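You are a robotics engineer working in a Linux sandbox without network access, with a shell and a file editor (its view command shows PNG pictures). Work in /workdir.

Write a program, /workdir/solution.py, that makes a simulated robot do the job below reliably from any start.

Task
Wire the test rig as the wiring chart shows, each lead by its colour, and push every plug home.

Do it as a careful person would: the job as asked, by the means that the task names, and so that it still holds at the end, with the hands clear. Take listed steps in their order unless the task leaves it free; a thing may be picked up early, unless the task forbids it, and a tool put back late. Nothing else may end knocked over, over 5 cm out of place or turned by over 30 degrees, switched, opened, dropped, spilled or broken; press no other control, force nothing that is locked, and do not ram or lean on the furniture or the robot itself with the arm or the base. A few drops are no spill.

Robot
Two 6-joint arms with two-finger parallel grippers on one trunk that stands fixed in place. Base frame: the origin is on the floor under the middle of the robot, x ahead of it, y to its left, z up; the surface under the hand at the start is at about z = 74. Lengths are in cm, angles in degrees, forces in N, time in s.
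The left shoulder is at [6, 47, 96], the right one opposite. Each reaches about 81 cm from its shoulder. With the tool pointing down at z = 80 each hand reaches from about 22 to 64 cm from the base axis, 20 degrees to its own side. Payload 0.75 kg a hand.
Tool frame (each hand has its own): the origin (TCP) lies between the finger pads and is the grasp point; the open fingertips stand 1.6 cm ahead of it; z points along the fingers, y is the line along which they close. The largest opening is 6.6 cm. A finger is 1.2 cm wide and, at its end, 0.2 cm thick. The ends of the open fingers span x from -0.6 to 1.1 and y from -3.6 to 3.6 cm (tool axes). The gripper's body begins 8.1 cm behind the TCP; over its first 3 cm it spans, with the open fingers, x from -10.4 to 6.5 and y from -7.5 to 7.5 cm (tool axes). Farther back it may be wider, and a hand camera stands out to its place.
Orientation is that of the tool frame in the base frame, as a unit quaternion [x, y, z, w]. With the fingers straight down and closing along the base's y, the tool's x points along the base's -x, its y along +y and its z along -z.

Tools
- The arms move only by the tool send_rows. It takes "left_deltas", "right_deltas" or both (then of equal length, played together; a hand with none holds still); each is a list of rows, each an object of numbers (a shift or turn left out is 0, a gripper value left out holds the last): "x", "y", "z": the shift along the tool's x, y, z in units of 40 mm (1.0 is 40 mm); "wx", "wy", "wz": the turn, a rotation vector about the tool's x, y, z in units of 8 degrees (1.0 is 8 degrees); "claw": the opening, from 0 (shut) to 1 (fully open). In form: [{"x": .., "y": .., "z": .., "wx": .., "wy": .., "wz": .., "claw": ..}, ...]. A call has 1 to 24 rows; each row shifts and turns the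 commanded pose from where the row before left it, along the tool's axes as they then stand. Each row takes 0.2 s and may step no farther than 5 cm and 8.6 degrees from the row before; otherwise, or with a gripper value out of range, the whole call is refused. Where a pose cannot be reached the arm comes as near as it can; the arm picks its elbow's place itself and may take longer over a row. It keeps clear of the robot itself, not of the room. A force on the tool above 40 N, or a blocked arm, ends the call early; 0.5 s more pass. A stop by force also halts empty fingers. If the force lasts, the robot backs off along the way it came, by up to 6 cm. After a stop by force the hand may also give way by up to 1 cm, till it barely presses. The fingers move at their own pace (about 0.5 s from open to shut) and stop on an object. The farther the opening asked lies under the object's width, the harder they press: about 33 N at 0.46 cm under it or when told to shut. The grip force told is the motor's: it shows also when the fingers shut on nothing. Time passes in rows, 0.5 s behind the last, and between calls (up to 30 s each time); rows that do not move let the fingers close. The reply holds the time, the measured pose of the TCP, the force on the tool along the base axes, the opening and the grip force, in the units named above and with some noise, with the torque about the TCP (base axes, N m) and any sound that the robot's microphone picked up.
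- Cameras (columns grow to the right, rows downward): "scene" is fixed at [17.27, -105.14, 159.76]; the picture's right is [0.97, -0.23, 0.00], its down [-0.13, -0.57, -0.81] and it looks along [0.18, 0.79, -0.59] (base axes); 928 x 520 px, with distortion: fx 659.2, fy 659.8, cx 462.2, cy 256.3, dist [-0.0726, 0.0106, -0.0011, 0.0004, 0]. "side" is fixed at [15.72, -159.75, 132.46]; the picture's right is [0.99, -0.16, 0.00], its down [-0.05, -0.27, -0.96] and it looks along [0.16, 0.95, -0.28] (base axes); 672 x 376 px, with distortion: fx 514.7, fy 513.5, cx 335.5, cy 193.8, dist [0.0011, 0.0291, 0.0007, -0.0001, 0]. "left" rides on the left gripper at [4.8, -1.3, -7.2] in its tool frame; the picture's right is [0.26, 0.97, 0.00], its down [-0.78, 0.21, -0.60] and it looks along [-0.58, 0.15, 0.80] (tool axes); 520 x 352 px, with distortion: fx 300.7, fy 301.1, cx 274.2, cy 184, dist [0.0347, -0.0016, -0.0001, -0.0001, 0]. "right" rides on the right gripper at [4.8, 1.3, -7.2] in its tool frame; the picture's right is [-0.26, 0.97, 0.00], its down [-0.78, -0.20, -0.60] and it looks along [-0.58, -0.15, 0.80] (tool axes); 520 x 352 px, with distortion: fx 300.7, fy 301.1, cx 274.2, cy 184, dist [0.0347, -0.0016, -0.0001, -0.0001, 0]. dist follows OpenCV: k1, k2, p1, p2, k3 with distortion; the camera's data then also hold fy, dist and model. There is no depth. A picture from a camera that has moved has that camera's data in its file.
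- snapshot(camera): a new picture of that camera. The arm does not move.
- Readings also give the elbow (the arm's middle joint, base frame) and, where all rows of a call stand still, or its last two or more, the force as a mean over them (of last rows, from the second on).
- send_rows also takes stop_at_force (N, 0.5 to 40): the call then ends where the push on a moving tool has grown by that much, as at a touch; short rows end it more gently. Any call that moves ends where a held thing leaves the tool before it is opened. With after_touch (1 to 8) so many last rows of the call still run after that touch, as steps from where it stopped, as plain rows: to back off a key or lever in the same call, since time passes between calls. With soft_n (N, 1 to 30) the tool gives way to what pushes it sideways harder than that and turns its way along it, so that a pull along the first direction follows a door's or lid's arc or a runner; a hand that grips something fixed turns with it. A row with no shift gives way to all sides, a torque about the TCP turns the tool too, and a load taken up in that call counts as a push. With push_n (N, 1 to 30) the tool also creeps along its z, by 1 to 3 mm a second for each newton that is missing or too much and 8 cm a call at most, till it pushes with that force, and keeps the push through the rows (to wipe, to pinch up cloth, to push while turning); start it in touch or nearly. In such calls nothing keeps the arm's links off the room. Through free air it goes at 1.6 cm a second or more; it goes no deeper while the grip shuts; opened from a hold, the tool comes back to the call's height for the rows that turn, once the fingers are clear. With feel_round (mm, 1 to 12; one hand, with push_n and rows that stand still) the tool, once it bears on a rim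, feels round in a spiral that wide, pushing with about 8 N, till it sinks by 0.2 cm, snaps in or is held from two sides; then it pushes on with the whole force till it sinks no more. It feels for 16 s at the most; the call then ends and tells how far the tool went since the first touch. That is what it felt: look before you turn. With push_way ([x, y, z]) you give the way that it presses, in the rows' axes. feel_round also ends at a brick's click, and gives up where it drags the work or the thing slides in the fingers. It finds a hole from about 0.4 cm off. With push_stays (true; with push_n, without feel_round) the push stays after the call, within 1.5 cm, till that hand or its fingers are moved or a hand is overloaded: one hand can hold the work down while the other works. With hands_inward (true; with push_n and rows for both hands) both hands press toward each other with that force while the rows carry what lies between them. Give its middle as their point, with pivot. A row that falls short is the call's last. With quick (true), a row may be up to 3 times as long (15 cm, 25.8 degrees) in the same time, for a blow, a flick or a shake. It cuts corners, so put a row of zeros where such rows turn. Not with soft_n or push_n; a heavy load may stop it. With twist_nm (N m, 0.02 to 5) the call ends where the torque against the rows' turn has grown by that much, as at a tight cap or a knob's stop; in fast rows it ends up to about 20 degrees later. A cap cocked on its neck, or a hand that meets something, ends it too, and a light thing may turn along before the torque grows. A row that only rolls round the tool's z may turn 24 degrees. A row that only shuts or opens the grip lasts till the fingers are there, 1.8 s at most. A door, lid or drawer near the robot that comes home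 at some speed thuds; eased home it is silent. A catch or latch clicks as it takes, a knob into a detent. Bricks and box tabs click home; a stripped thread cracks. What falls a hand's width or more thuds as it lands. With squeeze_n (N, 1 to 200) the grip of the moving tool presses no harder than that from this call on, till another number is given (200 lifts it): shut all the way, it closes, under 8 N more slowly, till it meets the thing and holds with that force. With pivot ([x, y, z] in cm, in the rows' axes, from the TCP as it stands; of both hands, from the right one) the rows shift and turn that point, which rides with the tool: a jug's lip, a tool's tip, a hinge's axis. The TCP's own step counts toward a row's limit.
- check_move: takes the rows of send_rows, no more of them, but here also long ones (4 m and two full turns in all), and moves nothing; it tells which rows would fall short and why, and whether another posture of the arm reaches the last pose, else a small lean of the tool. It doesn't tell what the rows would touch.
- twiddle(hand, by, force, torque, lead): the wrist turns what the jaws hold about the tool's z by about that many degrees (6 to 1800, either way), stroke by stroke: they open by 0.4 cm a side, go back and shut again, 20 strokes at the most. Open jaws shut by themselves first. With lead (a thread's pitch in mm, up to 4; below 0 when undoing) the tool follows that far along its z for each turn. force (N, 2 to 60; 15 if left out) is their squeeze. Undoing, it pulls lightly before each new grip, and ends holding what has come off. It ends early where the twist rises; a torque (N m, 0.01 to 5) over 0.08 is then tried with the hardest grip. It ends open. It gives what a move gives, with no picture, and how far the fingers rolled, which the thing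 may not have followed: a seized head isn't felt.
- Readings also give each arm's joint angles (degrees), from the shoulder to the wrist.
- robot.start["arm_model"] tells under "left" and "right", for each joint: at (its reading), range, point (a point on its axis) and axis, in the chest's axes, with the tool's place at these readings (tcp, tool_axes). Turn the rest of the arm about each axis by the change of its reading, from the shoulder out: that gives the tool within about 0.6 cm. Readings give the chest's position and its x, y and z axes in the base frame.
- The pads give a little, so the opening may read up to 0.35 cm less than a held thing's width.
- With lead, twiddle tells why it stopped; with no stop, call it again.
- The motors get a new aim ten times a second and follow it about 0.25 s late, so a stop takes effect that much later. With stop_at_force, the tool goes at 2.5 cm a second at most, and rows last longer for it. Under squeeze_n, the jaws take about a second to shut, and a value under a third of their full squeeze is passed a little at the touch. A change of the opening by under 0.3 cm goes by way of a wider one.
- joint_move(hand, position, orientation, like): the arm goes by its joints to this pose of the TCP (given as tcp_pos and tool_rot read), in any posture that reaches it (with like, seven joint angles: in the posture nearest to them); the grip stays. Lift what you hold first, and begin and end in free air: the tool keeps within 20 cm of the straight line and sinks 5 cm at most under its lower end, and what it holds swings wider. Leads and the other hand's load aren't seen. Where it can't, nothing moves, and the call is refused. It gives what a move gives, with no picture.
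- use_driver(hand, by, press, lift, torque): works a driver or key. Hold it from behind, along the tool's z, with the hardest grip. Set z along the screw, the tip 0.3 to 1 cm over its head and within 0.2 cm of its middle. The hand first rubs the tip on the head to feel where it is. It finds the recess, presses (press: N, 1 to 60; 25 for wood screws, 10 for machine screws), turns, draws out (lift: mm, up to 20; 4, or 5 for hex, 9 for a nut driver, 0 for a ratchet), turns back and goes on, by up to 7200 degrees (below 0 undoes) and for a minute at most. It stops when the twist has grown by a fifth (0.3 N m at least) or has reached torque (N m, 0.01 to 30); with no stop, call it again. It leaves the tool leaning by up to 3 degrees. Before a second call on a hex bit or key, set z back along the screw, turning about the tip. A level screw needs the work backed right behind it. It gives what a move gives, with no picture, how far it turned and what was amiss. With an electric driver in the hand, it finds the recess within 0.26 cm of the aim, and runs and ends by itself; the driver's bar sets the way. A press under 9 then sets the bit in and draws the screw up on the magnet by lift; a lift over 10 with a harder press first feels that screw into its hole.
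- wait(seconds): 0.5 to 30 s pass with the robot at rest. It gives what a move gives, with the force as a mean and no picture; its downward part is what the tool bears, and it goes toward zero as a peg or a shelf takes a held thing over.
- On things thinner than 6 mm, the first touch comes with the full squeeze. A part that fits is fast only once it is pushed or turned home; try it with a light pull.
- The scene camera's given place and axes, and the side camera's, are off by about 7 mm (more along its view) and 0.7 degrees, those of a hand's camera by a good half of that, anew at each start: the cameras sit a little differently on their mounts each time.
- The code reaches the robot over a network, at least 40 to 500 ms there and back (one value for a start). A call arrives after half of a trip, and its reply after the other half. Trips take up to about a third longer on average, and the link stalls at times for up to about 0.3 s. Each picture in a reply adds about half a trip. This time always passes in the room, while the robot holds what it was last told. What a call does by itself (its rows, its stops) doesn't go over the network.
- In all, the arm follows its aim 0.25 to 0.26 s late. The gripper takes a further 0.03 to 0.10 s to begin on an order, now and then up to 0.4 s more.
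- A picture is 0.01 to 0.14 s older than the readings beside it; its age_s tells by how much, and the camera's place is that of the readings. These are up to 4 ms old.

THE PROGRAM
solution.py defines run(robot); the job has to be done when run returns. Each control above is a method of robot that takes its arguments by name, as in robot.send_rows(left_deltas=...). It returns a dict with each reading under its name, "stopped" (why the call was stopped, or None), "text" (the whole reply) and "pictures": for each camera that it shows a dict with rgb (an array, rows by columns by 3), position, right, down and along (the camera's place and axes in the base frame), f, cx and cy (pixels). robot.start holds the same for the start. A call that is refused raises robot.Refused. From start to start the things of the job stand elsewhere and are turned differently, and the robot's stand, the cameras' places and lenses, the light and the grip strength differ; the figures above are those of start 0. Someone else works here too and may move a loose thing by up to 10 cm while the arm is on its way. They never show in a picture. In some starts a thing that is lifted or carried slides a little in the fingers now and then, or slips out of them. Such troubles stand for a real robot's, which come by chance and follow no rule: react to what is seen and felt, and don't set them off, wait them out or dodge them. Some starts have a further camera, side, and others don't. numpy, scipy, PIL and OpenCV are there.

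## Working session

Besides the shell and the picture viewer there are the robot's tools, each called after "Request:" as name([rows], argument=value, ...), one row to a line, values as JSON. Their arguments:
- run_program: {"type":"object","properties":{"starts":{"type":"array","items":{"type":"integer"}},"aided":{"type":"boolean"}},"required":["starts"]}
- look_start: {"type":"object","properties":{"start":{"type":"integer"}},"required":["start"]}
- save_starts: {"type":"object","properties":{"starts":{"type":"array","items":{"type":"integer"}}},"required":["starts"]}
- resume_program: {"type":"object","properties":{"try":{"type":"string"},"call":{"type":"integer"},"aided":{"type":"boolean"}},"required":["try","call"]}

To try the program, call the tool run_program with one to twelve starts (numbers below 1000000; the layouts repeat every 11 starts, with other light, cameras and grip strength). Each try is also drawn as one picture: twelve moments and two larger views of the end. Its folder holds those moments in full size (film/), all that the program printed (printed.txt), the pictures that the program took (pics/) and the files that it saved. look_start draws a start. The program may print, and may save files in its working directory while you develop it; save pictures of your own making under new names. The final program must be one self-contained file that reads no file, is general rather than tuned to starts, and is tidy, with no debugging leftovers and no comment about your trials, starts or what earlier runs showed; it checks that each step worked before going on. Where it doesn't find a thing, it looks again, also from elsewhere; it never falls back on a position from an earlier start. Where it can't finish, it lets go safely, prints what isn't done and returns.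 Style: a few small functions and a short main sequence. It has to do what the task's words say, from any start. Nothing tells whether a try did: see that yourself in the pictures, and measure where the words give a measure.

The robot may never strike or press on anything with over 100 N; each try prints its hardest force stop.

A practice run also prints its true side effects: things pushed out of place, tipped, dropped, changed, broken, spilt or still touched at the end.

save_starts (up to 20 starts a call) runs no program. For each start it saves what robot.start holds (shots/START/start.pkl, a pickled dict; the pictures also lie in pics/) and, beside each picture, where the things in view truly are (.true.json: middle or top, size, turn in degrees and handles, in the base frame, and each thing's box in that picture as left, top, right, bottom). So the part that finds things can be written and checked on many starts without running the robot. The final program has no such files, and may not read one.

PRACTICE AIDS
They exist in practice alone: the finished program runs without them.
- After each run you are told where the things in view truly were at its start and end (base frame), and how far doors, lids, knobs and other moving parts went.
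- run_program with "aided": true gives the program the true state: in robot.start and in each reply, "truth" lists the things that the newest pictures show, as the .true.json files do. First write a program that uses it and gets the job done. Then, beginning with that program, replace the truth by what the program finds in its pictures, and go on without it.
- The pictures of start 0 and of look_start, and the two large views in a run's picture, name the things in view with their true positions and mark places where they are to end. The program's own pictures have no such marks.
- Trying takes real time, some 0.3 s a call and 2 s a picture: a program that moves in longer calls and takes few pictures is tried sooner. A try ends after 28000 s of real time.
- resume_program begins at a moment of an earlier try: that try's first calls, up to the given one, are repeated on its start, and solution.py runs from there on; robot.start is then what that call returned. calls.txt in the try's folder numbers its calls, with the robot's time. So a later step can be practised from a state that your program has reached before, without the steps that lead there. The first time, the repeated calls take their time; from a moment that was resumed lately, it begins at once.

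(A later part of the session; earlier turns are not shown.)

```bash
cd /workdir && cat src/b2_plugs.py src/c_arm.py
```

```text
# ---------------------------------------------------------------- colours

def table_points(view):
    """Where each pixel's ray meets the table, roughly; rays that miss it give far points."""
    rows, columns = np.indices(view.clear.shape)
    lens = view.picture
    rays = np.dstack([(columns - lens["cx"]) / lens["f"], (rows - lens["cy"]) / lens["f"], np.ones(rows.shape)])
    rays = rays @ view.pose[:3, :3].T
    return view.pose[:3, 3] - rays * view.pose[2, 3] / np.minimum(rays[..., 2:], -1e-3)


def hue_maps(balanced):
    """How much each pixel of a white-balanced image looks like each hue (0 to 1), and how vivid it is."""
    hue = cv2.cvtColor(balanced.astype(np.float32), cv2.COLOR_RGB2HSV)[..., 0]
    vivid = np.ptp(balanced, axis=2) / (balanced.max(2) + 0.15)
    maps = {}
    for colour, centre in HUES.items():
        off = abs((hue - centre + 180) % 360 - 180)
        width = 13 if centre < 90 else 26
        maps[colour] = np.clip(vivid / 0.5, 0, 1) * np.clip((width - off) / 5 + 0.5, 0, 1)
    return maps, vivid


def colour_maps(view):
    """For each lead's colour, how much each pixel looks like it (0 to 1)."""
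    floor = table_points(view)
    rgb, grey = view.rgb, view.rgb.mean(2)
    plain = (floor[..., 0] < -0.5) & (floor[..., 0] > -32) & (view.clear > 0)
    plain &= (np.ptp(rgb, axis=2) < 0.3 * grey) & (grey > 60)
    table = np.median(rgb[plain], axis=0) if plain.sum() > 500 else np.full(3, 150.0)
    maps, vivid = hue_maps(rgb / table)
    small = cv2.resize(np.where(plain, grey, table.mean()).astype(np.uint8), None, fx=0.25, fy=0.25)
    around = cv2.resize(cv2.medianBlur(small, 25), grey.shape[::-1]).astype(np.float32)
    bright = np.clip((grey - around) / np.minimum(0.3 * around, 0.8 * (256 - around)), 0, 1)
    maps["white"] = bright * np.clip((0.25 - vivid) / 0.08, 0, 1)
    return {colour: values.astype(np.float32) for colour, values in maps.items()}


# ---------------------------------------------------------------- the chart

CHART_PITCH, CHART_RIM, CHART_GAP, CHART_BLOCK, CHART_SCALE = 2.23, 0.5, 0.2, 6.55, 4


def chart_pattern():
    """A picture of the chart's row of devices, and the column of each socket's plug symbol in it."""
    card, strips, columns = (215, 210, 200), [], []
    for *_, colour, kinds in DEVICES:
        strips.append(np.tile(card, (round(100 * CHART_GAP), 1)))
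        left = sum(map(len, strips)) / 100 + CHART_RIM
        columns += [left + CHART_PITCH * (i + 0.5) for i in range(len(kinds))]
        strips.append(np.tile(colour, (round(100 * (CHART_PITCH * len(kinds) + 2 * CHART_RIM)), 1)))
    row = np.concatenate(strips + [np.tile(card, (100, 1))]).astype(np.float32)
    pattern = np.tile(row, (round(CHART_SCALE * CHART_BLOCK) + 4, 1, 1))
    pattern[:2] = pattern[-2:] = card
    size = round(CHART_SCALE * len(row) / 100), len(pattern)
    return cv2.resize(pattern, size, interpolation=cv2.INTER_AREA), np.array(columns)


def find_chart(view):
    """The frame of the chart's row of devices: at its upper left corner, with y to the left and z up."""
    pattern, _ = chart_pattern()
    left, up = np.meshgrid(np.arange(38, -38, -1 / CHART_SCALE), np.arange(33, 13, -1 / CHART_SCALE))
    plane = np.dstack([0 * left, left, up])
    image = np.where(view.clear[..., None] > 0, view.rgb, view.rgb.mean((0, 1)))
    best = (0.45, None)
    for distance in np.arange(7, 20):
        for yaw in np.arange(-16, 17, 2):
            card = shift(distance) @ turn("z", yaw) @ turn("y", 30)
            scores = cv2.matchTemplate(sample(image, view.project(carry(card, plane))), pattern, cv2.TM_CCOEFF_NORMED)
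            if scores.max() > best[0]:
                corner = plane[np.unravel_index(scores.argmax(), scores.shape)]
                best = scores.max(), card @ shift(*corner + np.array([0, 0.5, -1.5]) / CHART_SCALE)
    return best[1]


def symbol_colours(view):
    """The colour of each socket's plug symbol on the chart, or None where this view doesn't show it."""
    chart = find_chart(view)
    if chart is None:
        return [None] * len(SOCKETS)
    columns = chart_pattern()[1]
    symbols = view.project(carry(chart, [[(0, -column, dz - CHART_BLOCK) for dz in (-0.4, 0, 0.4)] for column in columns]))
    paper = view.project(carry(chart, [(0, -column - 1.1, -CHART_BLOCK - 1.6) for column in columns]))
    if not view.sees(paper).any():
        return [None] * len(SOCKETS)
    balanced = sample(view.rgb, symbols) / np.median(sample(view.rgb, paper[view.sees(paper)]), axis=0)
    maps, vivid = hue_maps(balanced)
    maps["white"] = (vivid < 0.2) & (balanced.mean(2) > 0.7)
    scores = np.array([maps[colour].mean(1) for colour in COLOURS]).T
    return [COLOURS[row.argmax()] if row.max() > 0.5 and seen.all() else None
            for row, seen in zip(scores, view.sees(symbols))]


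# ---------------------------------------------------------------- the plugs

Plug = namedtuple("Plug", "colour kind pose quality view")


def body_corners(kind, inset=0.0):
    make = MAKES[kind]
    half = np.array([BODY, make.width, make.height]) / 2 - inset
    return half * (np.indices((2, 2, 2)).reshape(3, 8).T * 2 - 1)


def seated(socket, gap=0.0, above=0.0):
    """The pose of a plug that is home in a socket, or so far before and above that."""
    return shift(-BODY / 2 - gap, socket.y, SOCKET_Z + above)


def beside_body(points, eye, kind, margin=0.08):
    """Whether an eye sees these points beside a plug's body, all given in the plug's frame."""
    sight = points[:, None] + np.linspace(-4, 4, 41)[:, None] * unit(eye - points)[:, None]
    return ~(abs(sight) < body_corners(kind).max(0) + margin).all(2).any(1)


def plug_outline(frame, kind):
    """The silhouette of a plug's rounded body and its strain relief, for a pose in the camera's axes."""
    eye = np.linalg.inv(frame)[:3, 3]
    corners = body_corners(kind, ROUNDING)
    in_camera = carry(frame, corners)
    flat = (in_camera[:, :2] / in_camera[:, 2:]).astype(np.float32)
    hull = corners[cv2.convexHull(flat * 100, returnPoints=False)[:, 0]]
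    rows = []
    for start, end in zip(hull, np.roll(hull, -1, 0)):
        out = unit(np.cross(end - start, start - eye))
        out *= np.sign(out @ start)
        count = int(np.linalg.norm(end - start) / 0.2) + 1
        rows += [(point + ROUNDING * out, end - start, out) for point in np.linspace(start, end, count)]
    rows = np.array(rows)
    tail = np.c_[-BODY / 2 - np.linspace(0.2, 2.0, 8), np.zeros((8, 2))]
    from_tail = np.linalg.norm(np.cross(tail - eye, unit(rows[:, :1] - eye)), axis=2).min(1)
    out = unit(np.cross((1, 0, 0), eye))
    relief = np.array([((-BODY / 2 - back, 0, 0) + way * out * (0.42 - 0.15 * back), (1, 0, 0), way * out)
                       for back in np.linspace(0.45, 0.9, 3) * RELIEF for way in (1, -1)])
    rows = np.concatenate([rows[from_tail > 0.5], relief[beside_body(relief[:, 0], eye, kind)]])
    return Outline(*rows.transpose(1, 0, 2), -np.ones((len(rows), 1)), np.ones(len(rows)))


class Tint:
    """A view as it shows one lead's colour; what other leads cover counts as hidden."""

    def __init__(self, view, colour, kind):
        self.view, self.colour, self.kind = copy(view), colour, kind
        others = np.max([values for other, values in view.maps.items() if other not in (colour, "white")], axis=0)
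        self.likeness = view.maps[colour]
        self.view.clear = view.clear * (others < 0.7)
        self.edges = 100 * (np.log(view.rgb.mean(2) + 20) * 2 if colour == "white" else self.likeness)

    def share(self, pixels):
        """How much of the colour these pixels show, along their last axis; hidden ones count as doubtful."""
        seen = self.view.sees(pixels)
        return ((sample(self.likeness, pixels) * seen).sum(-1) + 0.25) / (seen.sum(-1) + 0.5)

    def fit(self, guess, covariance, reach):
        """Refines a plug's pose in the camera's axes."""
        return fit_outline(self.view, self.edges, guess, lambda frame: plug_outline(frame, self.kind), covariance,
                           (reach, reach * 0.6, 3, 2))

    def filled(self, frame):
        """How well the colour fills the body of a plug, given in the camera's axes."""
        return self.share(self.view.pixels(frame, plug_probes(self.kind)[0]))

    def solid(self, frame):
        """The same for close views, where white plugs are too large to stand out from their surroundings."""
        return 1.0 if self.colour == "white" else self.filled(frame)

    def trailing(self, frame):
        """How well the colour goes on behind a plug, given in the camera's axes."""
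        tail = np.array([(-BODY / 2 - back, side, 0) for back in np.linspace(0.3, 1.9, 9) for side in (-0.1, 0.1)])
        return self.share(self.view.pixels(frame, tail[beside_body(tail, np.linalg.inv(frame)[:3, 3], self.kind)]))


def plug_probes(kind):
    """Points on a plug's body, on its tail, off its ends and along each of its sides."""
    make = MAKES[kind]
    side, top = make.width / 2, make.height / 2
    body = [(x, y, top - 0.1) for x in np.linspace(-1.15, 1.15, 6) for y in np.linspace(-1, 1, 3) * (side - 0.22)]
    tail = [(-BODY / 2 - back, 0, -0.05 * back) for back in (0.5, 0.8, 1.1, 1.5, 2.0, 2.5)]
    ends = [(x, y, top) for x in (1.8, 2.3) for y in (-0.4, 0.4)] + [(x, y, 0) for x in (-2.2, -2.7) for y in (-0.7, 0.7)]
    sides = [[(x, y, 0) for x in np.linspace(-1.4, 1.4, 4)] for y in (-side - 0.7, side + 0.7)]
    return [np.array(points) for points in (body, tail, ends, *sides)]


def guess_plugs(tint, spot):
    """Lying poses near a spot that explain a colour well, each with how well it does."""
    offsets = np.linspace(-1.2, 1.2, 11)
    yaw, x, y = grid(np.arange(0, 360, 8), offsets + spot[0], offsets + spot[1]).T
    turns = Rotation.from_euler("z", yaw[:, None], degrees=True).as_matrix()
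    places = np.c_[x, y, np.full(len(x), MAKES[tint.kind].height / 2)]
    pixels = [tint.view.project(probes @ turns.transpose(0, 2, 1) + places[:, None]) for probes in plug_probes(tint.kind)]
    body, tail, ends, *sides = map(tint.share, pixels)
    score = body + 0.5 * tail - 0.6 * ends - 0.5 * np.min(sides, 0) - 0.1 * np.max(sides, 0)
    score += 0.3 * (tint.view.sees(pixels[0]).mean(1) - 1)
    apart = np.linalg.norm(places - places[score.argmax()], axis=1) > 1.1
    return [(pose(turns[best], places[best]), score[best]) for best in (score.argmax(), (score * apart).argmax())]


def thick_spots(tint):
    """Places on the table where a colour is wider than a cable."""
    view, cell = tint.view, 0.125
    eye = view.pose[:3, 3]
    radius = min(1.8 * eye[2], 40)
    x, y = np.meshgrid(np.arange(eye[0] - radius / 2, min(eye[0] + radius, 0), cell),
                       np.arange(eye[1] - radius, eye[1] + radius, cell))
    cells = np.dstack([x, y, np.full(x.shape, 0.65)])
    shown = sample(tint.likeness * view.clear, view.project(cells), cv2.BORDER_CONSTANT) > 0.5
    shown &= np.hypot(x - eye[0], y - eye[1]) < radius
    mask = cv2.morphologyEx(shown.astype(np.uint8), cv2.MORPH_CLOSE, np.ones((3, 3), np.uint8))
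    depth = cv2.distanceTransform(np.pad(mask, 1), cv2.DIST_L2, 5)[1:-1, 1:-1] * cell
    depth, spots = cv2.GaussianBlur(depth, (0, 0), 1.0), []
    while depth.max() > 0.38 and len(spots) < 8:
        spots.append(cells[np.unravel_index(depth.argmax(), depth.shape)])
        depth[np.hypot(x - spots[-1][0], y - spots[-1][1]) < 1.4] = 0
    return spots


def likelihood(tint, fit):
    """How well a fitted plug matches the picture (0 to 1); a side that touches its twin shows no edge."""
    outline = plug_outline(fit.pose, tint.kind)
    shown = tint.view.sees(tint.view.pixels(fit.pose, outline.points))
    merged = sample(tint.likeness, tint.view.pixels(fit.pose, outline.points + 0.25 * outline.outward)) > 0.6
    edges = min(fit.share / (1 - min(0.7 * (merged & shown).sum() / max(shown.sum(), 1), 0.25)), 1)
    return edges * min(shown.mean() / 0.8, 1)


def lying_plug(tint, guess):
    """The pose and quality of a plug that lies about here, turned round if its cable leaves by the other end."""
    view = tint.view
    reach = max(4, 100 / np.linalg.norm(guess[:3, 3] - view.pose[:3, 3]))
    fit = tint.fit(np.linalg.solve(view.pose, guess), spread((3, 2, 8), (0.4, 0.4, 0.06)), reach)
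    ends = fit.pose, fit.pose @ turn("z", 180)
    trailing = [tint.trailing(end) for end in ends]
    if trailing[1] > trailing[0]:
        fit = tint.fit(ends[1], spread((3, 2, 5), (0.3, 0.3, 0.06)), 4)
    return view.pose @ fit.pose, likelihood(tint, fit) * tint.filled(fit.pose) * min(0.5 + np.ptp(trailing), 1)


def shapes(kind):
    """The ways that a kind of plug can lie and look, each with its likelihood."""
    return [(shape, 1.0 if shape == kind else 0.85) for shape in MAKES if shape.startswith(kind)]


def find_plugs(view, colour, kind, least):
    """The plugs of one colour that lie on the table in this view, the clearest first."""
    if view.pose[0, 3] > -1:
        return []
    tint, guesses, fitted, plugs = Tint(view, colour, kind), [], [], []
    scored = [each for spot in thick_spots(tint) for each in guess_plugs(tint, spot)]
    for guess, score in sorted(scored, key=lambda each: -each[1]):
        if score > 0.6 and guess[0, 3] < -0.6 and all(distance(guess, other) > 0.8 for other in guesses):
            guesses.append(guess)
    for shape, weight in shapes(kind):
        tint = Tint(view, colour, shape)
        for guess in guesses:
            found, quality = lying_plug(tint, shift(z=MAKES[shape].height / 2 - guess[2, 3]) @ guess)
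            fitted.append(Plug(colour, kind, found, weight * quality, view))
    for plug in sorted(fitted, key=lambda each: -each.quality):
        if plug.quality > least and not any(overlap(plug, other) for other in plugs):
            plugs.append(plug)
    return plugs


def overlap(plug, other):
    x, y, _ = abs(np.linalg.solve(plug.pose, other.pose)[:3, 3])
    return x < BODY - 0.3 and y < 0.8 * MAKES[plug.kind].width


def plug_in_depth(view, plug):
    """The true pose of a plug that was taken to lie on the table, from a second view; None if that doesn't show it."""
    sight = plug.view.pose[:3, 3] - plug.pose[:3, 3]
    flat = shift(*plug.pose[:3, 3]) @ turn("z", heading(plug.pose))
    best = (0.4, None)
    for shape, weight in shapes(plug.kind):
        tint = Tint(view, plug.colour, shape)
        for height, pitch in [(0, 0), *grid(np.arange(0.4, 3.7, 0.5), (0, 20, -20))]:
            guess = np.linalg.solve(view.pose, shift(*sight * height / sight[2]) @ flat @ turn("y", pitch))
            fit = tint.fit(guess, spread((12, 10, 8), 0.25) if height else spread((4, 4, 6), (0.25, 0.25, 0.06)), 7)
            quality = weight * likelihood(tint, fit) * tint.solid(fit.pose) * (0.8 if height else 1)
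            if quality > best[0]:
                best = quality, view.pose @ fit.pose
    note("depth", best[0], best[1] is not None and step_between(flat, best[1]) * (57, 57, 57, 1, 1, 1))
    return best[1]


def held_plug(view, plug, expected):
    """The pose in the camera's axes of a plug between the fingers, which may have slid or tipped there."""
    tint = Tint(view, plug.colour, plug.kind)
    best = (0.35, expected)
    for along, up, pitch in [(0, 0, 0), (0.5, 0, 0), (-0.5, 0, 0), (0, -0.4, 0), (0, 0, 15), (0, 0, -15)]:
        guess = expected @ shift(along, 0, up) @ turn("y", pitch)
        fit = tint.fit(guess, spread((1, 4, 1), (0.25, 0.04, 0.15)), 9)
        quality = fit.share * tint.solid(fit.pose) * (0.9 if along or up or pitch else 1)
        if quality > best[0]:
            best = quality, fit.pose
    note("held", best[0])
    return best[1]


def socket_gap(view, socket, colour):
    """How far a plug stands out of its socket: infinite if it is gone, None if this view doesn't tell."""
    tint, home = Tint(view, colour, socket.kind), np.linalg.solve(view.pose, seated(socket))
    hole = view.project([(0, socket.y + y, SOCKET_Z + z) for y in (-0.1, 0.1) for z in (-0.1, 0.1)])
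    sight = unit(np.linalg.inv(home)[:3, 3])
    if not tint.view.sees(hole).all() or home[2, 3] > 27 or sight[0] > -0.25 or sight[2] < 0.25:
        return None
    plate = view.project([(0, socket.y + y, SOCKET_Z + 0.9) for y in (-1.15, 1.15)])
    if tint.share(hole) < 0.3 and sample(view.rgb, hole).mean() < 0.6 * sample(view.rgb, plate).mean():
        return np.inf
    if home[2, 3] > 22 or not view.sees(view.pixels(home, body_corners(socket.kind))).all():
        return None
    fits = [tint.fit(home @ shift(-gap), spread((1.5, 4, 4), (0.3, 0.1, 0.03)), 6) for gap in (0, 0.6)]
    fit = fits[0] if fits[0].agreeing > 0.9 * fits[1].agreeing else fits[1]
    front = carry(view.pose @ fit.pose, (BODY / 2, 0, 0))
    note("seat", socket.name, fit.agreeing, fit.share, tint.filled(fit.pose), front - (0, socket.y, SOCKET_Z), heading(view.pose @ fit.pose), home[2, 3])
    return -front[0] - 0.08 * (colour == "white") if fit.share > 0.5 and fit.agreeing >= 15 else None


# ---------------------------------------------------------------- the arms

JOINTS = [0, 1, 3, 4, 5, 6]
# How far a joint's command leads it when it moves, and how far each N cm of load bends it.
FRICTION_PLAY = np.radians([0.17, 0.8, 0.5, 0.1, 0.15, 0.1])
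SOFTNESS = np.radians(0.01) / np.array([1.4, 5.0, 4.0, 1.5, 3.0, 1.0])
# What a hand has to learn: its joints' offsets, its camera's mount and where the rig stands.
CALIBRATION_SPREAD = np.r_[np.radians([1.2, 0.8, 0.6, 4.0, 1.8, 2.5]), np.radians([0.35] * 3), [0.35] * 3,
                           np.radians([0.15, 0.15, 2.0]), 4.0, 4.0, 0.25]
VIEW_SLACK = spread(0.08, 0.03)
FULL_OPENING, TRAVEL_HEIGHT = 6.6, 9.0


class Mishap(Exception):
    """A step didn't work out."""


class Arm:
    """One arm, moved in the rig's frame and corrected by what its camera sees."""

    def __init__(self, robot, side):
        self.robot, self.side = robot, side
        self.sign = 1 if side == "left" else -1
        model = robot.start["arm_model"][side]
        chest = pose(np.array(robot.start["chest axes"]).T, robot.start["chest position"])
        self.pivots = carry(chest, model["point"])[JOINTS]
        self.axes = unit(np.array(model["axis"])[JOINTS]) @ chest[:3, :3].T
        self.rest = np.radians(model["at"])[JOINTS]
        self.limits = np.radians(model["range"])[JOINTS]
        self.rest_pose = chest @ pose(Rotation.from_matrix(np.array(model["tool_axes"]).T).as_matrix(), model["tcp"])
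        self.read(robot.start)
        self.lead, self.strain, self.told, self.pops = np.zeros(6), np.zeros(6), None, 0
        camera = View(robot.start["pictures"][side], self.joints, self.opening).reported
        self.mount = np.linalg.solve(self.reported, camera)
        self.forget()

    def forget(self):
        self.calibration = np.zeros(18)
        self.covariance = np.diag(CALIBRATION_SPREAD ** 2)
        self.rig_guess = shift(54, 4, TABLE_Z)

    def read(self, reply):
        side = self.side
        self.reply = reply
        self.reported = pose(Rotation.from_quat(reply[side + "_tool_rot"]).as_matrix(), reply[side + "_tcp_pos"])
        self.joints = np.radians(reply[side + "_joint angles"])[JOINTS]
        self.opening = reply[side + "_gripper_width"]
        self.force = np.array(reply[side + "_force"])

    # Kinematics

    def chain(self, joints):
        """The tool's pose in the base frame, and how each joint turns and shifts it along its own axes."""
        frame, pivots, axes = np.eye(4), [], []
        for pivot, axis, angle in zip(self.pivots, self.axes, joints - self.rest):
            pivots.append(carry(frame, pivot))
            axes.append(frame[:3, :3] @ axis)
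            rotation = cv2.Rodrigues(axis * angle)[0]
            frame = frame @ pose(rotation, pivot - rotation @ pivot)
        tool, axes = frame @ self.rest_pose, np.array(axes)
        return tool, np.c_[axes @ tool[:3, :3], np.cross(axes, tool[:3, 3] - pivots) @ tool[:3, :3]].T

    def correction(self, joints, calibration):
        """Takes a pose as reported at these joint readings to the true one in the rig's frame."""
        rig = self.rig_guess @ nudge(calibration[12:])
        return np.linalg.solve(rig, self.chain(joints + calibration[:6])[0]) @ np.linalg.inv(self.chain(joints)[0])

    @property
    def tool(self):
        return self.correction(self.joints, self.calibration) @ self.reported

    @property
    def shoulder(self):
        return carry(np.linalg.inv(self.rig_guess @ nudge(self.calibration[12:])), self.pivots[1])

    def tool_in_camera(self, calibration=None):
        calibration = self.calibration if calibration is None else calibration
        return np.linalg.inv(self.mount @ nudge(calibration[6:12]))

    def camera(self, view, calibration):
        return self.correction(view.joints, calibration) @ view.reported @ nudge(calibration[6:12])

    def solve(self, target):
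        """The joint readings for a true tool pose, elbow up; one that is too far off is drawn nearer."""
        goal = self.rig_guess @ nudge(self.calibration[12:]) @ target
        wrist = carry(goal, np.linalg.solve(self.rest_pose, np.r_[self.pivots[4], 1])[:3])
        shoulder, elbow, rest_wrist = self.pivots[[1, 2, 4]]
        upper, fore = np.linalg.norm(elbow - shoulder), np.linalg.norm(rest_wrist - elbow)

        def posture(point):
            dx, dy, dz = point - shoulder
            length = np.sqrt(dx * dx + dy * dy + dz * dz)
            lift = np.arccos(np.clip((upper ** 2 + length ** 2 - fore ** 2) / (2 * upper * length), -1, 1))
            bend = np.arccos(np.clip((upper ** 2 + fore ** 2 - length ** 2) / (2 * upper * fore), -1, 1))
            return np.array([-self.sign * np.arctan2(dy, dx), -np.arcsin(dz / length) - lift, bend * -1])

        excess = unit(wrist - shoulder) * max(np.linalg.norm(wrist - shoulder) - (upper + fore - 0.8), 0)
        goal, wrist = shift(*-excess) @ goal, wrist - excess
        joints = np.r_[self.rest[:3] + posture(wrist) - posture(rest_wrist), 0, 0, 0]
        basis = self.rest_pose[:3, :3]
        straight = self.chain(joints)[0][:3, :3]
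        roll, pitch = self.chain(joints)[1][:3, 3], self.chain(joints)[1][:3, 4]
        frame = np.c_[pitch, np.cross(roll, pitch), roll]
        angles = Rotation.from_matrix(frame.T @ straight.T @ goal[:3, :3] @ frame).as_euler("ZXZ")
        joints[3:] = angles * (1, 1, np.sign(self.chain(joints)[1][:3, 5] @ roll))
        for _ in range(3):
            tool, slope = self.chain(joints)
            joints += np.linalg.solve(slope.T @ slope + 1e-4 * np.eye(6), slope.T @ step_between(tool, goal))
        return joints - self.calibration[:6]

    def margin(self, target):
        """How far a pose stays from the joints' ends, a stretched elbow and a straight wrist, in degrees."""
        joints = self.solve(target)
        room = np.minimum(joints - self.limits[:, 0], self.limits[:, 1] - joints).min()
        return min(np.degrees(room), np.degrees(joints[2]) - 25, np.degrees(joints[4]) - 10)

    # Motion

    def send(self, rows):
        for first in range(0, len(rows), 24):
            try:
                self.read(self.robot.send_rows(**{self.side + "_deltas": rows[first:first + 24]}))
            except self.robot.Refused as refusal:
                raise Mishap(refusal) from refusal
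            self.pops += self.heard("pop")
            if self.reply["stopped"]:
                self.lead, self.strain = np.zeros(6), np.zeros(6)
                raise Mishap(self.reply["stopped"])

    def move(self, *targets, pace=3.0, claw=None, push=0.0):
        """Goes straight through true tool poses, taking up each joint's friction as it reverses.

        On the last leg the joints are wound up so as to push squarely towards the rig, by so many N.
        A tool that is pushing goes on from where it was told to be.
        """
        start, joints = self.told if self.strain.any() else (self.tool, self.solve(self.tool))
        aims, strain = [joints + self.lead + self.strain], self.strain
        for target in targets:
            line = straight_line(start, target, pace)
            for count, point in enumerate(line, 1):
                change = self.solve(point) - joints
                change[(change * self.lead <= 0) & (abs(change) < np.radians(0.12))] = 0
                lead = np.where(change != 0, np.sign(change) * FRICTION_PLAY, self.lead)
                if len(aims) == 1 and abs(lead - self.lead).max() > np.radians(0.3):
                    aims.append(joints + lead + strain)
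                joints, self.lead = joints + change, lead
                if target is targets[-1]:
                    load = self.chain(joints + self.calibration[:6])[1][3:].T @ (push * target[0, :3])
                    self.strain = strain * (1 - count / len(line)) + SOFTNESS * load * count / len(line)
                aims.append(joints + lead + self.strain)
            start = target
        self.told = start, joints
        commands = [self.chain(aim)[0] for aim in aims]
        rows = [row for pair in zip(commands, commands[1:]) for row in rows_for(step_between(*pair))]
        if claw is not None:
            rows[0]["claw"] = claw / FULL_OPENING
        self.send(rows)

    def travel(self, target, height=TRAVEL_HEIGHT, **options):
        """Goes to a pose by way of free air, above the plugs and back from the rig."""
        ends = self.tool, target
        raised = [shift(min(-6.5 - end[0, 3], 0), 0, max(height - end[2, 3], 0)) @ end for end in ends]
        self.move(*(raised if distance(*ends) > 4 else []), target, pace=4, **options)

    def grip(self, opening):
        self.send([{"claw": float(np.clip(opening / FULL_OPENING, 0, 1))}])

    def heard(self, sound):
        return sound in self.reply["text"].partition("heard")[2]

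    # Looking

    def picture(self):
        view = View(self.robot.snapshot(camera=self.side)["pictures"][self.side], self.joints, self.opening)
        view.pose = self.camera(view, self.calibration)
        return view

    def learn(self, predict, measured, information):
        """Updates the calibration from a measured pose that predict() derives from it."""
        start = estimate = self.calibration
        for _ in range(3):
            slope = derivative(lambda trial: step_between(measured, predict(trial)), estimate)
            error = step_between(measured, predict(estimate)) + slope @ (start - estimate)
            doubt = slope @ self.covariance @ slope.T + np.linalg.inv(information + 1e-4 * np.eye(6))
            gain = self.covariance @ slope.T @ np.linalg.inv(doubt)
            estimate = start - gain @ error
        self.calibration, self.covariance = estimate, self.covariance - gain @ slope @ self.covariance

    def learn_mount(self, views):
        """Finds how the camera sits from the outline of the open fingers."""
        view = View(views[0].picture, views[0].joints, views[0].opening)
        backdrop = np.percentile([other.rgb.mean(2) for other in views], 75, axis=0)
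        image = (100 * np.log(backdrop + 60)).astype(np.float32)
        outline = finger_outline(view.opening)
        fit = fit_outline(view, image, self.tool_in_camera(), lambda _: outline, spread(0.35, 0.5),
                          (30, 24, 16, 10, 6, 3, 3))
        if fit.share > 0.6:
            self.learn(self.tool_in_camera, fit.pose, fit.information)
        return fit.share > 0.6

    def register(self, view):
        """Matches the rig's sockets in a view, learns from it and places the view; tells whether it did."""
        def predict(calibration):
            return np.linalg.inv(self.camera(view, calibration))

        guess = predict(self.calibration)
        view.pose = np.linalg.inv(guess)
        slope = derivative(lambda trial: step_between(guess, predict(trial)), self.calibration)
        lever = derivative(lambda step: step_between(guess, nudge(step) @ guess), np.zeros(6))
        slack = lever @ VIEW_SLACK @ lever.T
        covariance = slope @ self.covariance @ slope.T + slack
        seen = RIG.points[view.sees(view.project(RIG.points))]
        if len(seen) < 30:
            return False
        wander = derivative(lambda step: view.pixels(guess @ nudge(step), seen), np.zeros(6))
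        doubt = np.sqrt(np.median(np.einsum("nij,jk,nik->n", wander, covariance, wander)))
        for widening, least_points, least_share in ((1, 30, 0.5), (8, 60, 0.75)):
            allowed = widening ** 2 * covariance
            starts = [guess] if widening * doubt < 3 else rig_guesses(view, guess, allowed, int(min(3 * widening * doubt, 200)))
            fits = [fit_outline(view, view.rgb, start, lambda _: RIG, allowed, (7, 4, 3, 2)) for start in starts]
            fit = max(fits, key=lambda each: each.agreeing)
            note("reg", widening, round(doubt, 1), fit.agreeing, round(fit.share, 2), np.round(view.pose[:3, 3] - np.linalg.inv(fit.pose)[:3, 3], 2), quiet=fit.share > 0.6 and widening == 1)
            if fit.agreeing >= least_points and fit.share >= least_share:
                self.learn(predict, fit.pose, np.linalg.inv(np.linalg.inv(fit.information + 1e-4 * np.eye(6)) + slack))
                view.pose = self.camera(view, self.calibration)
                return True
            if doubt > 3:
                break
        return False

    def past_fingers(self, view):
        return view.without(self.tool_in_camera(), finger_solids(view.opening))


def rows_for(step):
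    """Rows of send_rows for one step of the commanded pose."""
    count = int(max(np.linalg.norm(step[3:]) / 4.6, np.degrees(np.linalg.norm(step[:3])) / 8.2)) + 1
    part = step / count
    values = np.r_[np.degrees(part[:3]) / 8, part[3:] / 4]
    return [dict(zip(("wx", "wy", "wz", "x", "y", "z"), map(float, values))) for _ in range(count)]
```

```bash
cd /workdir && sed -n 1,420p src/d_job.py
```

```text
# ---------------------------------------------------------------- what is known

class Job:
    """The wiring, the sockets that are done, and where the loose plugs were last seen."""

    def __init__(self, robot):
        self.arms = [Arm(robot, "left"), Arm(robot, "right")]
        self.wiring, self.done, self.gaps, self.plugs, self.views, self.fresh = {}, set(), {}, [], [], []
        self.setbacks, self.parked, self.last_seen, self.least_quality = Counter(), set(), {}, 0.42

    def sockets(self, colour):
        return [socket for socket, wanted in self.wiring.items() if wanted == colour]

    def open_sockets(self, colour=None):
        return [socket for socket, wanted in self.wiring.items() if socket not in self.done and colour in (None, wanted)]

    def anchors(self, colour):
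        return [seated(socket) for socket in self.sockets(colour) if socket in self.done]

    def loose(self, colour):
        return [plug for plug in self.plugs if plug.colour == colour]

    def unseen(self):
        """The open sockets of leads that have a plug unaccounted for."""
        return [socket for socket in self.open_sockets()
                if len(self.loose(self.wiring[socket])) < len(self.open_sockets(self.wiring[socket]))]

    def forget(self, plug):
        self.last_seen[plug.colour] = plug.pose
        self.plugs = [other for other in self.plugs if other is not plug]

    def disturb(self):
        """Notes that a hand is about to touch the leads, so that what was measured no longer counts."""
        self.gaps, self.fresh = {}, []

    def park(self, arm):
        if arm not in self.parked:
            arm.travel(tool_pose((-24, 38 * arm.sign, 22)))
            self.parked.add(arm)

    def go(self, arm, target, opening=FULL_OPENING):
        """Takes an empty hand somewhere, with the other out of its way."""
        for other in self.arms:
            if other is not arm:
                self.park(other)
        self.parked.discard(arm)
        arm.travel(target, claw=opening)

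    def glance(self, arm):
        """Takes a picture and refines the arm's calibration; gives it whole, and without fingers and seated plugs."""
        picture = arm.picture()
        picture.maps = colour_maps(arm.past_fingers(picture))
        seats = [carry(seated(socket), plug_hull(socket.kind)) for socket in self.done]
        view = arm.past_fingers(picture).without(np.linalg.inv(picture.pose), seats)
        arm.register(view)
        picture.pose = view.pose
        return picture, view

    def look(self, arm):
        """Notes how the seated plugs sit and where the loose ones lie."""
        picture, view = self.glance(arm)
        self.views = [view] + self.views[:19]
        for socket in list(self.done):
            gap = socket_gap(arm.past_fingers(picture), socket, self.wiring[socket])
            if gap == np.inf:
                print(f"The plug has come out of {socket.name}")
                note("GONE", socket.name)
                self.done.discard(socket)
                self.last_seen[self.wiring[socket]] = seated(socket, 3)
            elif gap is not None:
                self.gaps[socket] = gap
        for colour, kind in {self.wiring[socket]: socket.kind for socket in self.open_sockets()}.items():
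            self.remember(view, colour, find_plugs(view, colour, kind, self.least_quality))
        return view

    def remember(self, view, colour, found):
        kept = [old for old in self.loose(colour) if all(distance(old.pose, new.pose) > 2.2 for new in found)
                and not shows_well(view, carry(old.pose, plug_hull(old.kind))).all()]
        self.last_seen.update((colour, old.pose) for old in self.loose(colour)
                              if all(distance(old.pose, other.pose) > 2.2 for other in found + kept))
        ranked = sorted(found + kept, key=lambda plug: -plug.quality - 0.25 * (plug.view is view))
        self.plugs = [plug for plug in self.plugs if plug.colour != colour] + ranked[:len(self.open_sockets(colour))]

    def colours_at(self, points):
        """How much each point looks like each lead's colour, in the newest view that shows it."""
        found, wanted = np.full((len(COLOURS), *points.shape[:-1]), 0.2), np.ones(points.shape[:-1], bool)
        for view in self.views:
            shown = wanted & shows_well(view, points)
            found[:, shown] = colours_in(view, points[shown])
            wanted &= ~shown
            if not wanted.any():
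                break
        return found


def plug_hull(kind):
    return np.r_[body_corners(kind), grid([-BODY / 2 - RELIEF], (-0.3, 0.3), (-0.3, 0.3))]


def shows_well(view, points):
    sight = view.pose[:3, 3] - points
    return view.sees(view.project(points)) & (np.hypot(sight[..., 0], sight[..., 1]) < 1.1 * sight[..., 2])


def colours_in(view, points):
    pixels = view.project(points)
    return np.array([sample(view.maps[colour], pixels) for colour in COLOURS])


def trace_cable(job, plug):
    """Follows a plug's cable; gives its length from the plug's middle, its frame and any lead that covers it there."""
    own, bends, ahead = COLOURS.index(plug.colour), np.linspace(-24, 24, 9), np.array([0.5, 1.0, 1.5, 2.0])
    point, yaw, trail = carry(plug.pose, (-1.8, 0, 0)), heading(plug.pose), []
    for length in np.arange(2.3, 22, 0.5):
        ways = np.radians(yaw + bends)
        probes = point - ahead[:, None] * np.c_[np.cos(ways), np.sin(ways), np.full(9, 0.15)][:, None]
        probes[..., 2] = np.maximum(probes[..., 2], 0.25)
        shown = job.colours_at(probes)
        score = np.maximum(shown[own], 0.5 * shown.max(0)).mean(1) - 0.003 * abs(bends)
        best = score.argmax()
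        beside = point + np.outer((-0.8, 0.8), (-np.sin(ways[best]), np.cos(ways[best]), 0))
        if score[best] < 0.3 or (length > 3 and job.colours_at(beside)[own].min() > 0.6):
            break
        point, yaw, here = probes[best, 0], yaw + bends[best], shown[:, best, 0]
        cover = COLOURS[here.argmax()] if here.max() > 0.5 > here[own] else None
        trail.append((length, shift(*point[:2]) @ turn("z", yaw - bends[best] / 2), cover))
    return trail


# ---------------------------------------------------------------- getting to know the place

def calibrate(job, arm):
    """Lets a hand learn its errors from its own fingers and from the rig's sockets."""
    for lean in (0, 8, -8):
        arm.forget()
        pictures = []
        for x, y, z, yaw, tilt in ((-16, 15, 12, -10, 20), (-13, 21, 9, -10, 28), (-16, 28, 12, 10, 12), (-13, 34, 9, 10, 16)):
            job.go(arm, tool_pose((x, y * arm.sign, z), yaw, tilt + lean))
            pictures.append(arm.picture())
        mounted = arm.learn_mount(pictures)
        if sum(arm.register(arm.past_fingers(picture)) for picture in pictures) >= 3 and mounted:
            return
    raise Mishap(f"the {arm.side} hand's camera doesn't make out the rig")


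def read_chart(job):
    """Reads the colour for each socket from the chart, from more places until it makes sense."""
    votes = {socket: Counter() for socket in SOCKETS}
    for arm in reversed(job.arms):
        for yaw in (-15, 0, -30):
            job.go(arm, tool_pose((-16, 6 * arm.sign, 24), yaw * arm.sign, 66))
            for socket, colour in zip(SOCKETS, symbol_colours(arm.past_fingers(arm.picture()))):
                votes[socket].update([colour] if colour else [])
            wiring = {socket: max(tally, key=tally.get) for socket, tally in votes.items() if tally}
            pairs = Counter((colour, socket.kind) for socket, colour in wiring.items())
            note("chart", list(wiring.values()))
            if len(wiring) == len(SOCKETS) and set(pairs.values()) == {2} and len(pairs) == len(set(wiring.values())):
                return wiring
    raise Mishap("the wiring chart can't be read")


def survey(job, limit, turned=0):
    """Looks over the table, where missing plugs are likeliest first, until all loose plugs are known."""
    posts = [(arm, x, y * arm.sign) for arm in job.arms for x in (-14, -24) for y in (8, 24, 40)]
    for _ in range(limit):
        likely = [job.last_seen.get(job.wiring[socket], seated(socket, 5)) for socket in job.unseen()]
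        if not likely or not posts:
            break
        post = min(posts, key=lambda each: min(distance(shift(each[1] + 5, each[2]), place) for place in likely)
                   + 12 * (each[0] in job.parked))
        posts.remove(post)
        arm, x, y = post
        job.go(arm, tool_pose((x, y, 17), turned - 10 * arm.sign, 0))
        job.look(arm)
    note("survey", " ".join("%s(%.0f,%.0f,%d)" % (p.colour[:2], *p.pose[:2, 3], heading(p.pose)) + "?" * int(p.quality < 0.6) for p in job.plugs), "missing", len(job.unseen()))


# ---------------------------------------------------------------- grips

# A grip's place along the lead, the tool's lean, and whether the hand faces the plug's nose.
Grip = namedtuple("Grip", "along tilt facing")
TILTS = (16, 12, 21, 26, 31, 35, 39, 42)
HOVER, SPARE = 4.0, 1.1
HAND = np.array([(x, y, -8.1) for x, half in ((-10.4, 2.5), (-2.5, 7.5), (2.5, 7.5), (6.5, 3.5)) for y in (-half, 0, half)])


def on_cable(grip):
    return grip.along < -BODY / 2


def footing(plug):
    """The frame of a plug's underside; one that lies nearly flat is taken to lie on the table."""
    x, y, z = plug.pose[:3, 3] - (0, 0, MAKES[plug.kind].height / 2)
    if z < 0.3 and abs(dip(plug.pose)) < 7:
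        return shift(x, y) @ turn("z", heading(plug.pose))
    middle = shift(*plug.pose[:3, 3]) @ turn("z", heading(plug.pose)) @ turn("y", dip(plug.pose))
    return shift(z=max(0.2 - z, 0)) @ middle @ shift(z=-MAKES[plug.kind].height / 2)


def grasp_pose(foot, grip, above=0.0):
    """The tool's pose with the fingertips on both sides of a lead, just over its underside."""
    sine, cosine = np.sin(np.radians(grip.tilt)), np.cos(np.radians(grip.tilt))
    height = TIP_Z * cosine + TIP_BACK * sine + (0.0 if on_cable(grip) else 0.22)
    stance = shift(z=above) @ foot @ shift(grip.along) @ turn("z", 180 * grip.facing)
    return stance @ tool_pose((0.3 * cosine - 1.45 * sine, 0, height), 0, grip.tilt)


def usual_hold(kind, grip):
    """A plug's pose in the tool's frame after an exact grasp."""
    return np.linalg.solve(grasp_pose(np.eye(4), grip), shift(z=MAKES[kind].height / 2))


def fits(job, arm, tool, opening):
    """Whether the arm reaches a pose, with its hand clear of the table, the devices and the plugs in them."""
    x, y, z = carry(tool, np.concatenate([HAND, *finger_solids(opening)])).T
    for _, middle, width, height, _, _ in DEVICES:
        if ((x > -0.15) & (abs(y - middle) < width / 2 + 1) & (z < height + 1.4)).any():
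            return False
    for socket in job.done:
        if ((x > -BODY - RELIEF - 0.3) & (abs(y - socket.y) < 1.3) & (abs(z - SOCKET_Z) < 1.3)).any():
            return False
    return z.min() > -0.2 and abs(heading(tool @ turn("y", 180))) < 150 and arm.margin(tool) > 3


def can_grasp(job, arm, foot, kind, grip):
    return all(fits(job, arm, grasp_pose(foot, grip, above), MAKES[kind].width + SPARE) for above in (0, HOVER))


def can_insert(job, arm, socket, hold):
    return arm.sign * socket.y > -13 and fits(job, arm, seated(socket, -0.2) @ np.linalg.inv(hold), MAKES[socket.kind].width)


def nearer_first(job, y):
    return sorted(job.arms, key=lambda arm: -arm.sign * y)


def direct_grip(job, foot, socket, along):
    """An arm and a grip that can take a plug from this place right into the socket, or None."""
    for tilt in TILTS:
        grip = Grip(along, tilt, False)
        for arm in nearer_first(job, foot[1, 3] + socket.y):
            if can_insert(job, arm, socket, usual_hold(socket.kind, grip)) and can_grasp(job, arm, foot, socket.kind, grip):
                return arm, grip
    return None


def any_grip(job, foot, kind, along):
    """An arm and a grip that can at least pick a lead up, to lay it down better, or None."""
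    for facing in (False, True):
        for tilt in (2, 10, 18, 26) if along < -BODY / 2 else (16, 8, 26, 34):
            for arm in nearer_first(job, foot[1, 3]):
                if can_grasp(job, arm, foot, kind, Grip(along, tilt, facing)):
                    return arm, Grip(along, tilt, facing)
    return None


def strays(plug, points, views):
    """For each colour, which of these points show it, other than on the plug itself and as far as the views agree."""
    least = np.array([0.4 if colour == "white" else 0.6 for colour in COLOURS])[:, None]
    shown = (colours_in(views[0], points) > least) & views[0].sees(views[0].project(points))
    for view in views[1:]:
        shown[:len(HUES)] &= (colours_in(view, points)[:len(HUES)] > 0.3) | ~view.sees(view.project(points))
    into_plug = np.linalg.inv(plug.pose)
    eye, points = carry(into_plug, views[0].pose[:3, 3]), carry(into_plug, points)
    shown[COLOURS.index(plug.colour)] &= beside_body(points, eye, plug.kind, 0.2)
    shown[-1] &= beside_body(points - (1.5, 0, 0), eye - (1.5, 0, 0), plug.kind, 0) | (points[:, 0] < 0.6)
    return shown


def crowding(plug, foot, along, views):
    """How much of other leads is where the fingers come down, and between them."""
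    make, loose = MAKES[plug.kind], along < -BODY / 2
    side = (CABLE_WIDTH if loose else make.width) / 2
    landing = grid(along + np.linspace(-0.66, 0.66, 5), np.outer((1, -1), side + np.array([0.25, 0.5, 0.8])), (0.2, 1.1, 2.0))
    if loose:
        between = grid(along + np.arange(-pull_back(along) - 1, 1.3, 0.4), (-0.3, 0.3), (0.3, 1.3))
    else:
        between = grid(along + np.linspace(-0.7, 0.7, 5), side * np.array([-0.7, 0, 0.7]), make.height + np.array([0.2, 1.0]))
    shown = strays(plug, carry(foot, np.r_[landing, between]), views)
    own = shown[COLOURS.index(plug.colour)]
    own &= np.r_[(abs(landing[:, 1]) > 0.65) & (landing[:, 2] < 0.5 + (not loose)), np.zeros(len(between), bool)]
    weights = np.r_[np.where(abs(landing[:, 1]) > side + 0.7, 0.3, 1), np.ones(len(between))]
    return weights @ shown.any(0) + weights @ own


def blocked(job, plug, foot, along):
    """Whether a finger would come down on another loose plug."""
    side = (CABLE_WIDTH if along < -BODY / 2 else MAKES[plug.kind].width) / 2 + SPARE / 2 + 0.15
    tips = carry(foot, grid(along + np.array([-0.5, 0, 0.5]), (-side, side), [0.6]))
    return any((abs(carry(np.linalg.inv(other.pose), tips)) < body_corners(other.kind).max(0) + (0.1, 0.1, 1)).all(1).any()
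               for other in job.plugs if other is not plug)


def nose_covered(plug):
    make = MAKES[plug.kind]
    points = grid(np.arange(0.4, BODY / 2 + make.nose, 0.25), (-0.95, -0.3, 0.3, 0.95), (0.6, 1.4))
    return strays(plug, carry(plug.pose, points), [plug.view]).any(0).sum() > 2


def pull_back(along):
    """How far a cable that is gripped there is drawn back before it is lifted."""
    return min(1 - along, 6.0)


def lift_height(along):
    return 2.5 - 0.6 * along


# ---------------------------------------------------------------- planning

# A clean grip takes no other cable along; a direct one takes the plug right into its socket.
Plan = namedtuple("Plan", "cost plug socket foot arm grip clean direct")


def socket_for(job, plug):
    """The plug's socket; the two ends of a lead keep their order from left to right."""
    sockets = job.open_sockets(plug.colour)
    ends = [other.pose[1, 3] for other in job.loose(plug.colour)]
    if len(ends) < 2:
        return min(sockets, key=lambda socket: abs(socket.y - plug.pose[1, 3]))
    return sockets[0] if plug.pose[1, 3] >= np.mean(ends) else sockets[-1]


def hooking(job, plug, strands):
    """The harm in taking a plug over the cables of these sockets, when its own cable lies under them."""
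    goal, (left, right) = socket_for(job, plug).y, job.sockets(plug.colour)
    beyond = [abs(goal - strand.y) for strand in strands if (plug.pose[1, 3] - strand.y) * (goal - strand.y) < 0]
    return 0.1 * max(beyond, default=0) * (1 + (left.y - right.y) / 15)


def final_loop(job, colour):
    """Roughly where a lead will lie once it is plugged in, as a closed outline."""
    left, right = job.sockets(colour)
    middle, half = np.array([-BODY - RELIEF, (left.y + right.y) / 2]), (left.y - right.y) / 2
    bight = np.mean([carry(plug.pose, (-15, 0, 0))[:2] for plug in job.loose(colour)], axis=0)
    way = unit(unit(bight - middle) - (0.7, 0)) * 0.9 * np.sqrt(max(CABLE_LENGTH ** 2 / 4 - half ** 2, 1))
    angles = np.linspace(0, np.pi, 15)[:, None]
    loop = middle + np.cos(angles) * (0, half) + np.sin(angles) * way
    return np.r_[[(10, left.y)], loop, [(10, right.y)]].astype(np.float32)


def burying(job, colour, later):
    """The harm that a lead, once plugged in, does to the plugs of a later one."""
    harm, loop = 0.0, final_loop(job, colour)
    for plug in job.loose(later):
        inside = cv2.pointPolygonTest(loop, tuple(map(float, plug.pose[:2, 3])), True)
        harm += np.interp(abs(inside), (1.5, 4.5), (1.5, 0))
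        harm += np.interp(inside, (-2, 2), (0, 1)) * (0.3 + hooking(job, plug, job.sockets(colour)))
    return harm


def regrets(job):
    """For each lead, the harm of the best order that begins with it."""
    colours = sorted({plug.colour for plug in job.plugs})
    harm = {pair: burying(job, *pair) for pair in permutations(colours, 2)}
    best = {first: min(sum(harm[pair] for pair in combinations((first, *rest), 2))
                       for rest in permutations(set(colours) - {first})) for first in colours}
    return {colour: total - min(best.values()) for colour, total in best.items()}


def holds_to_try(job, plug, views):
    """Places to grip a plug or its cable, each with its cost and whether it is clean, the cheapest first."""
    trail, anchors = trace_cable(job, plug), job.anchors(plug.colour)
    places = [(extra, footing(plug), along) for along, extra in ((-0.4, 0), (-0.8, 0.3), (0.1, 0.3), (0.5, 0.7))]
    places += [(2.4 + 0.06 * length, frame @ shift(length), -length) for length, frame, _ in trail[2:-3] if length < 17
               and all(10 < distance(shift(z=lift_height(-length)) @ frame, anchor) < CABLE_LENGTH - length for anchor in anchors)]
    holds = []
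    for cost, foot, along in places:
        covers = {cover for length, _, cover in trail if length > -along}
        cost += sum(hooking(job, plug, set(job.sockets(cover)) & job.done) for cover in covers - {None})
        cost += job.setbacks[plug.colour, round(along / 3)] + 3 * blocked(job, plug, foot, along)
        crowd = crowding(plug, foot, along, views)
        clean = crowd < 2.5 + 2 * job.setbacks[plug.colour]
        cost += 6 * crowd / (crowd + 5) if along < -BODY / 2 else min(0.3 * crowd, 0.6 + 0.04 * crowd)
        holds.append((cost, along, foot, clean))
    return sorted(holds, key=lambda hold: hold[0])


def plan_for(job, plug, views):
    """The best way to get on with a plug, or None."""
    socket, best = socket_for(job, plug), None
    for cost, along, foot, clean in holds_to_try(job, plug, views):
        if best and cost > best.cost:
            break
        direct = direct_grip(job, foot, socket, along) if clean and along > -BODY / 2 else None
        way = direct or any_grip(job, foot, plug.kind, along)
        cost += 0.8 * (not direct and along > -BODY / 2)
        if way and (not best or cost < best.cost):
            best = Plan(cost, plug, socket, foot, *way, clean, bool(direct))
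    return best


def best_plan(job):
    """The plug to go on with: a lead that is begun is finished first, and none is buried without need."""
    regret, choices = regrets(job), []
    for plug in job.plugs:
        socket, y = socket_for(job, plug), plug.pose[1, 3]
        rank = -2.0 if job.anchors(plug.colour) else regret[plug.colour]
        rank += sum(1.5 for twin in job.loose(plug.colour) if (y - twin.pose[1, 3]) * (socket.y - twin.pose[1, 3]) < 0)
        choices.append((rank + 0.01 * abs(socket.y - y) + job.setbacks[plug.colour], plug))
    best = (np.inf, None)
    for rank, plug in sorted(choices, key=lambda choice: choice[0]):
        plan = plan_for(job, plug, [plug.view]) if rank < best[0] else None
        if plan and rank + 0.6 * plan.cost + 0.3 * (plan.arm in job.parked) < best[0]:
            best = rank + 0.6 * plan.cost + 0.3 * (plan.arm in job.parked), plan
    note("regret", " ".join("%s%.1f" % (c[:2], r) for c, r in regret.items()))
    return best[1]


def clutter(job, plug, places):
    """How much of other leads there is around each of these places for a plug."""
    cells = grid(np.arange(-28, 0, 0.25), np.arange(-52, 54, 0.25), [0.4])
    shown = job.colours_at(cells)
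    itself = [carry(plug.pose, (along, 0, 0)) for along in np.arange(-2, 2.6, 0.5)]
    for point in itself + [frame[:3, 3] for _, frame, _ in trace_cable(job, plug)]:
        shown[COLOURS.index(plug.colour), np.linalg.norm(cells[:, :2] - point[:2], axis=1) < 1.0] = 0
    around = np.r_[grid(np.arange(-2.5, 3.1, 0.5), np.arange(-2.25, 2.3, 0.5), [0]), grid(np.arange(-6, -2.9, 0.5), (-0.5, 0.5), [0])]
    points = around @ places[:, :3, :3].transpose(0, 2, 1) + places[:, None, :3, 3]
```

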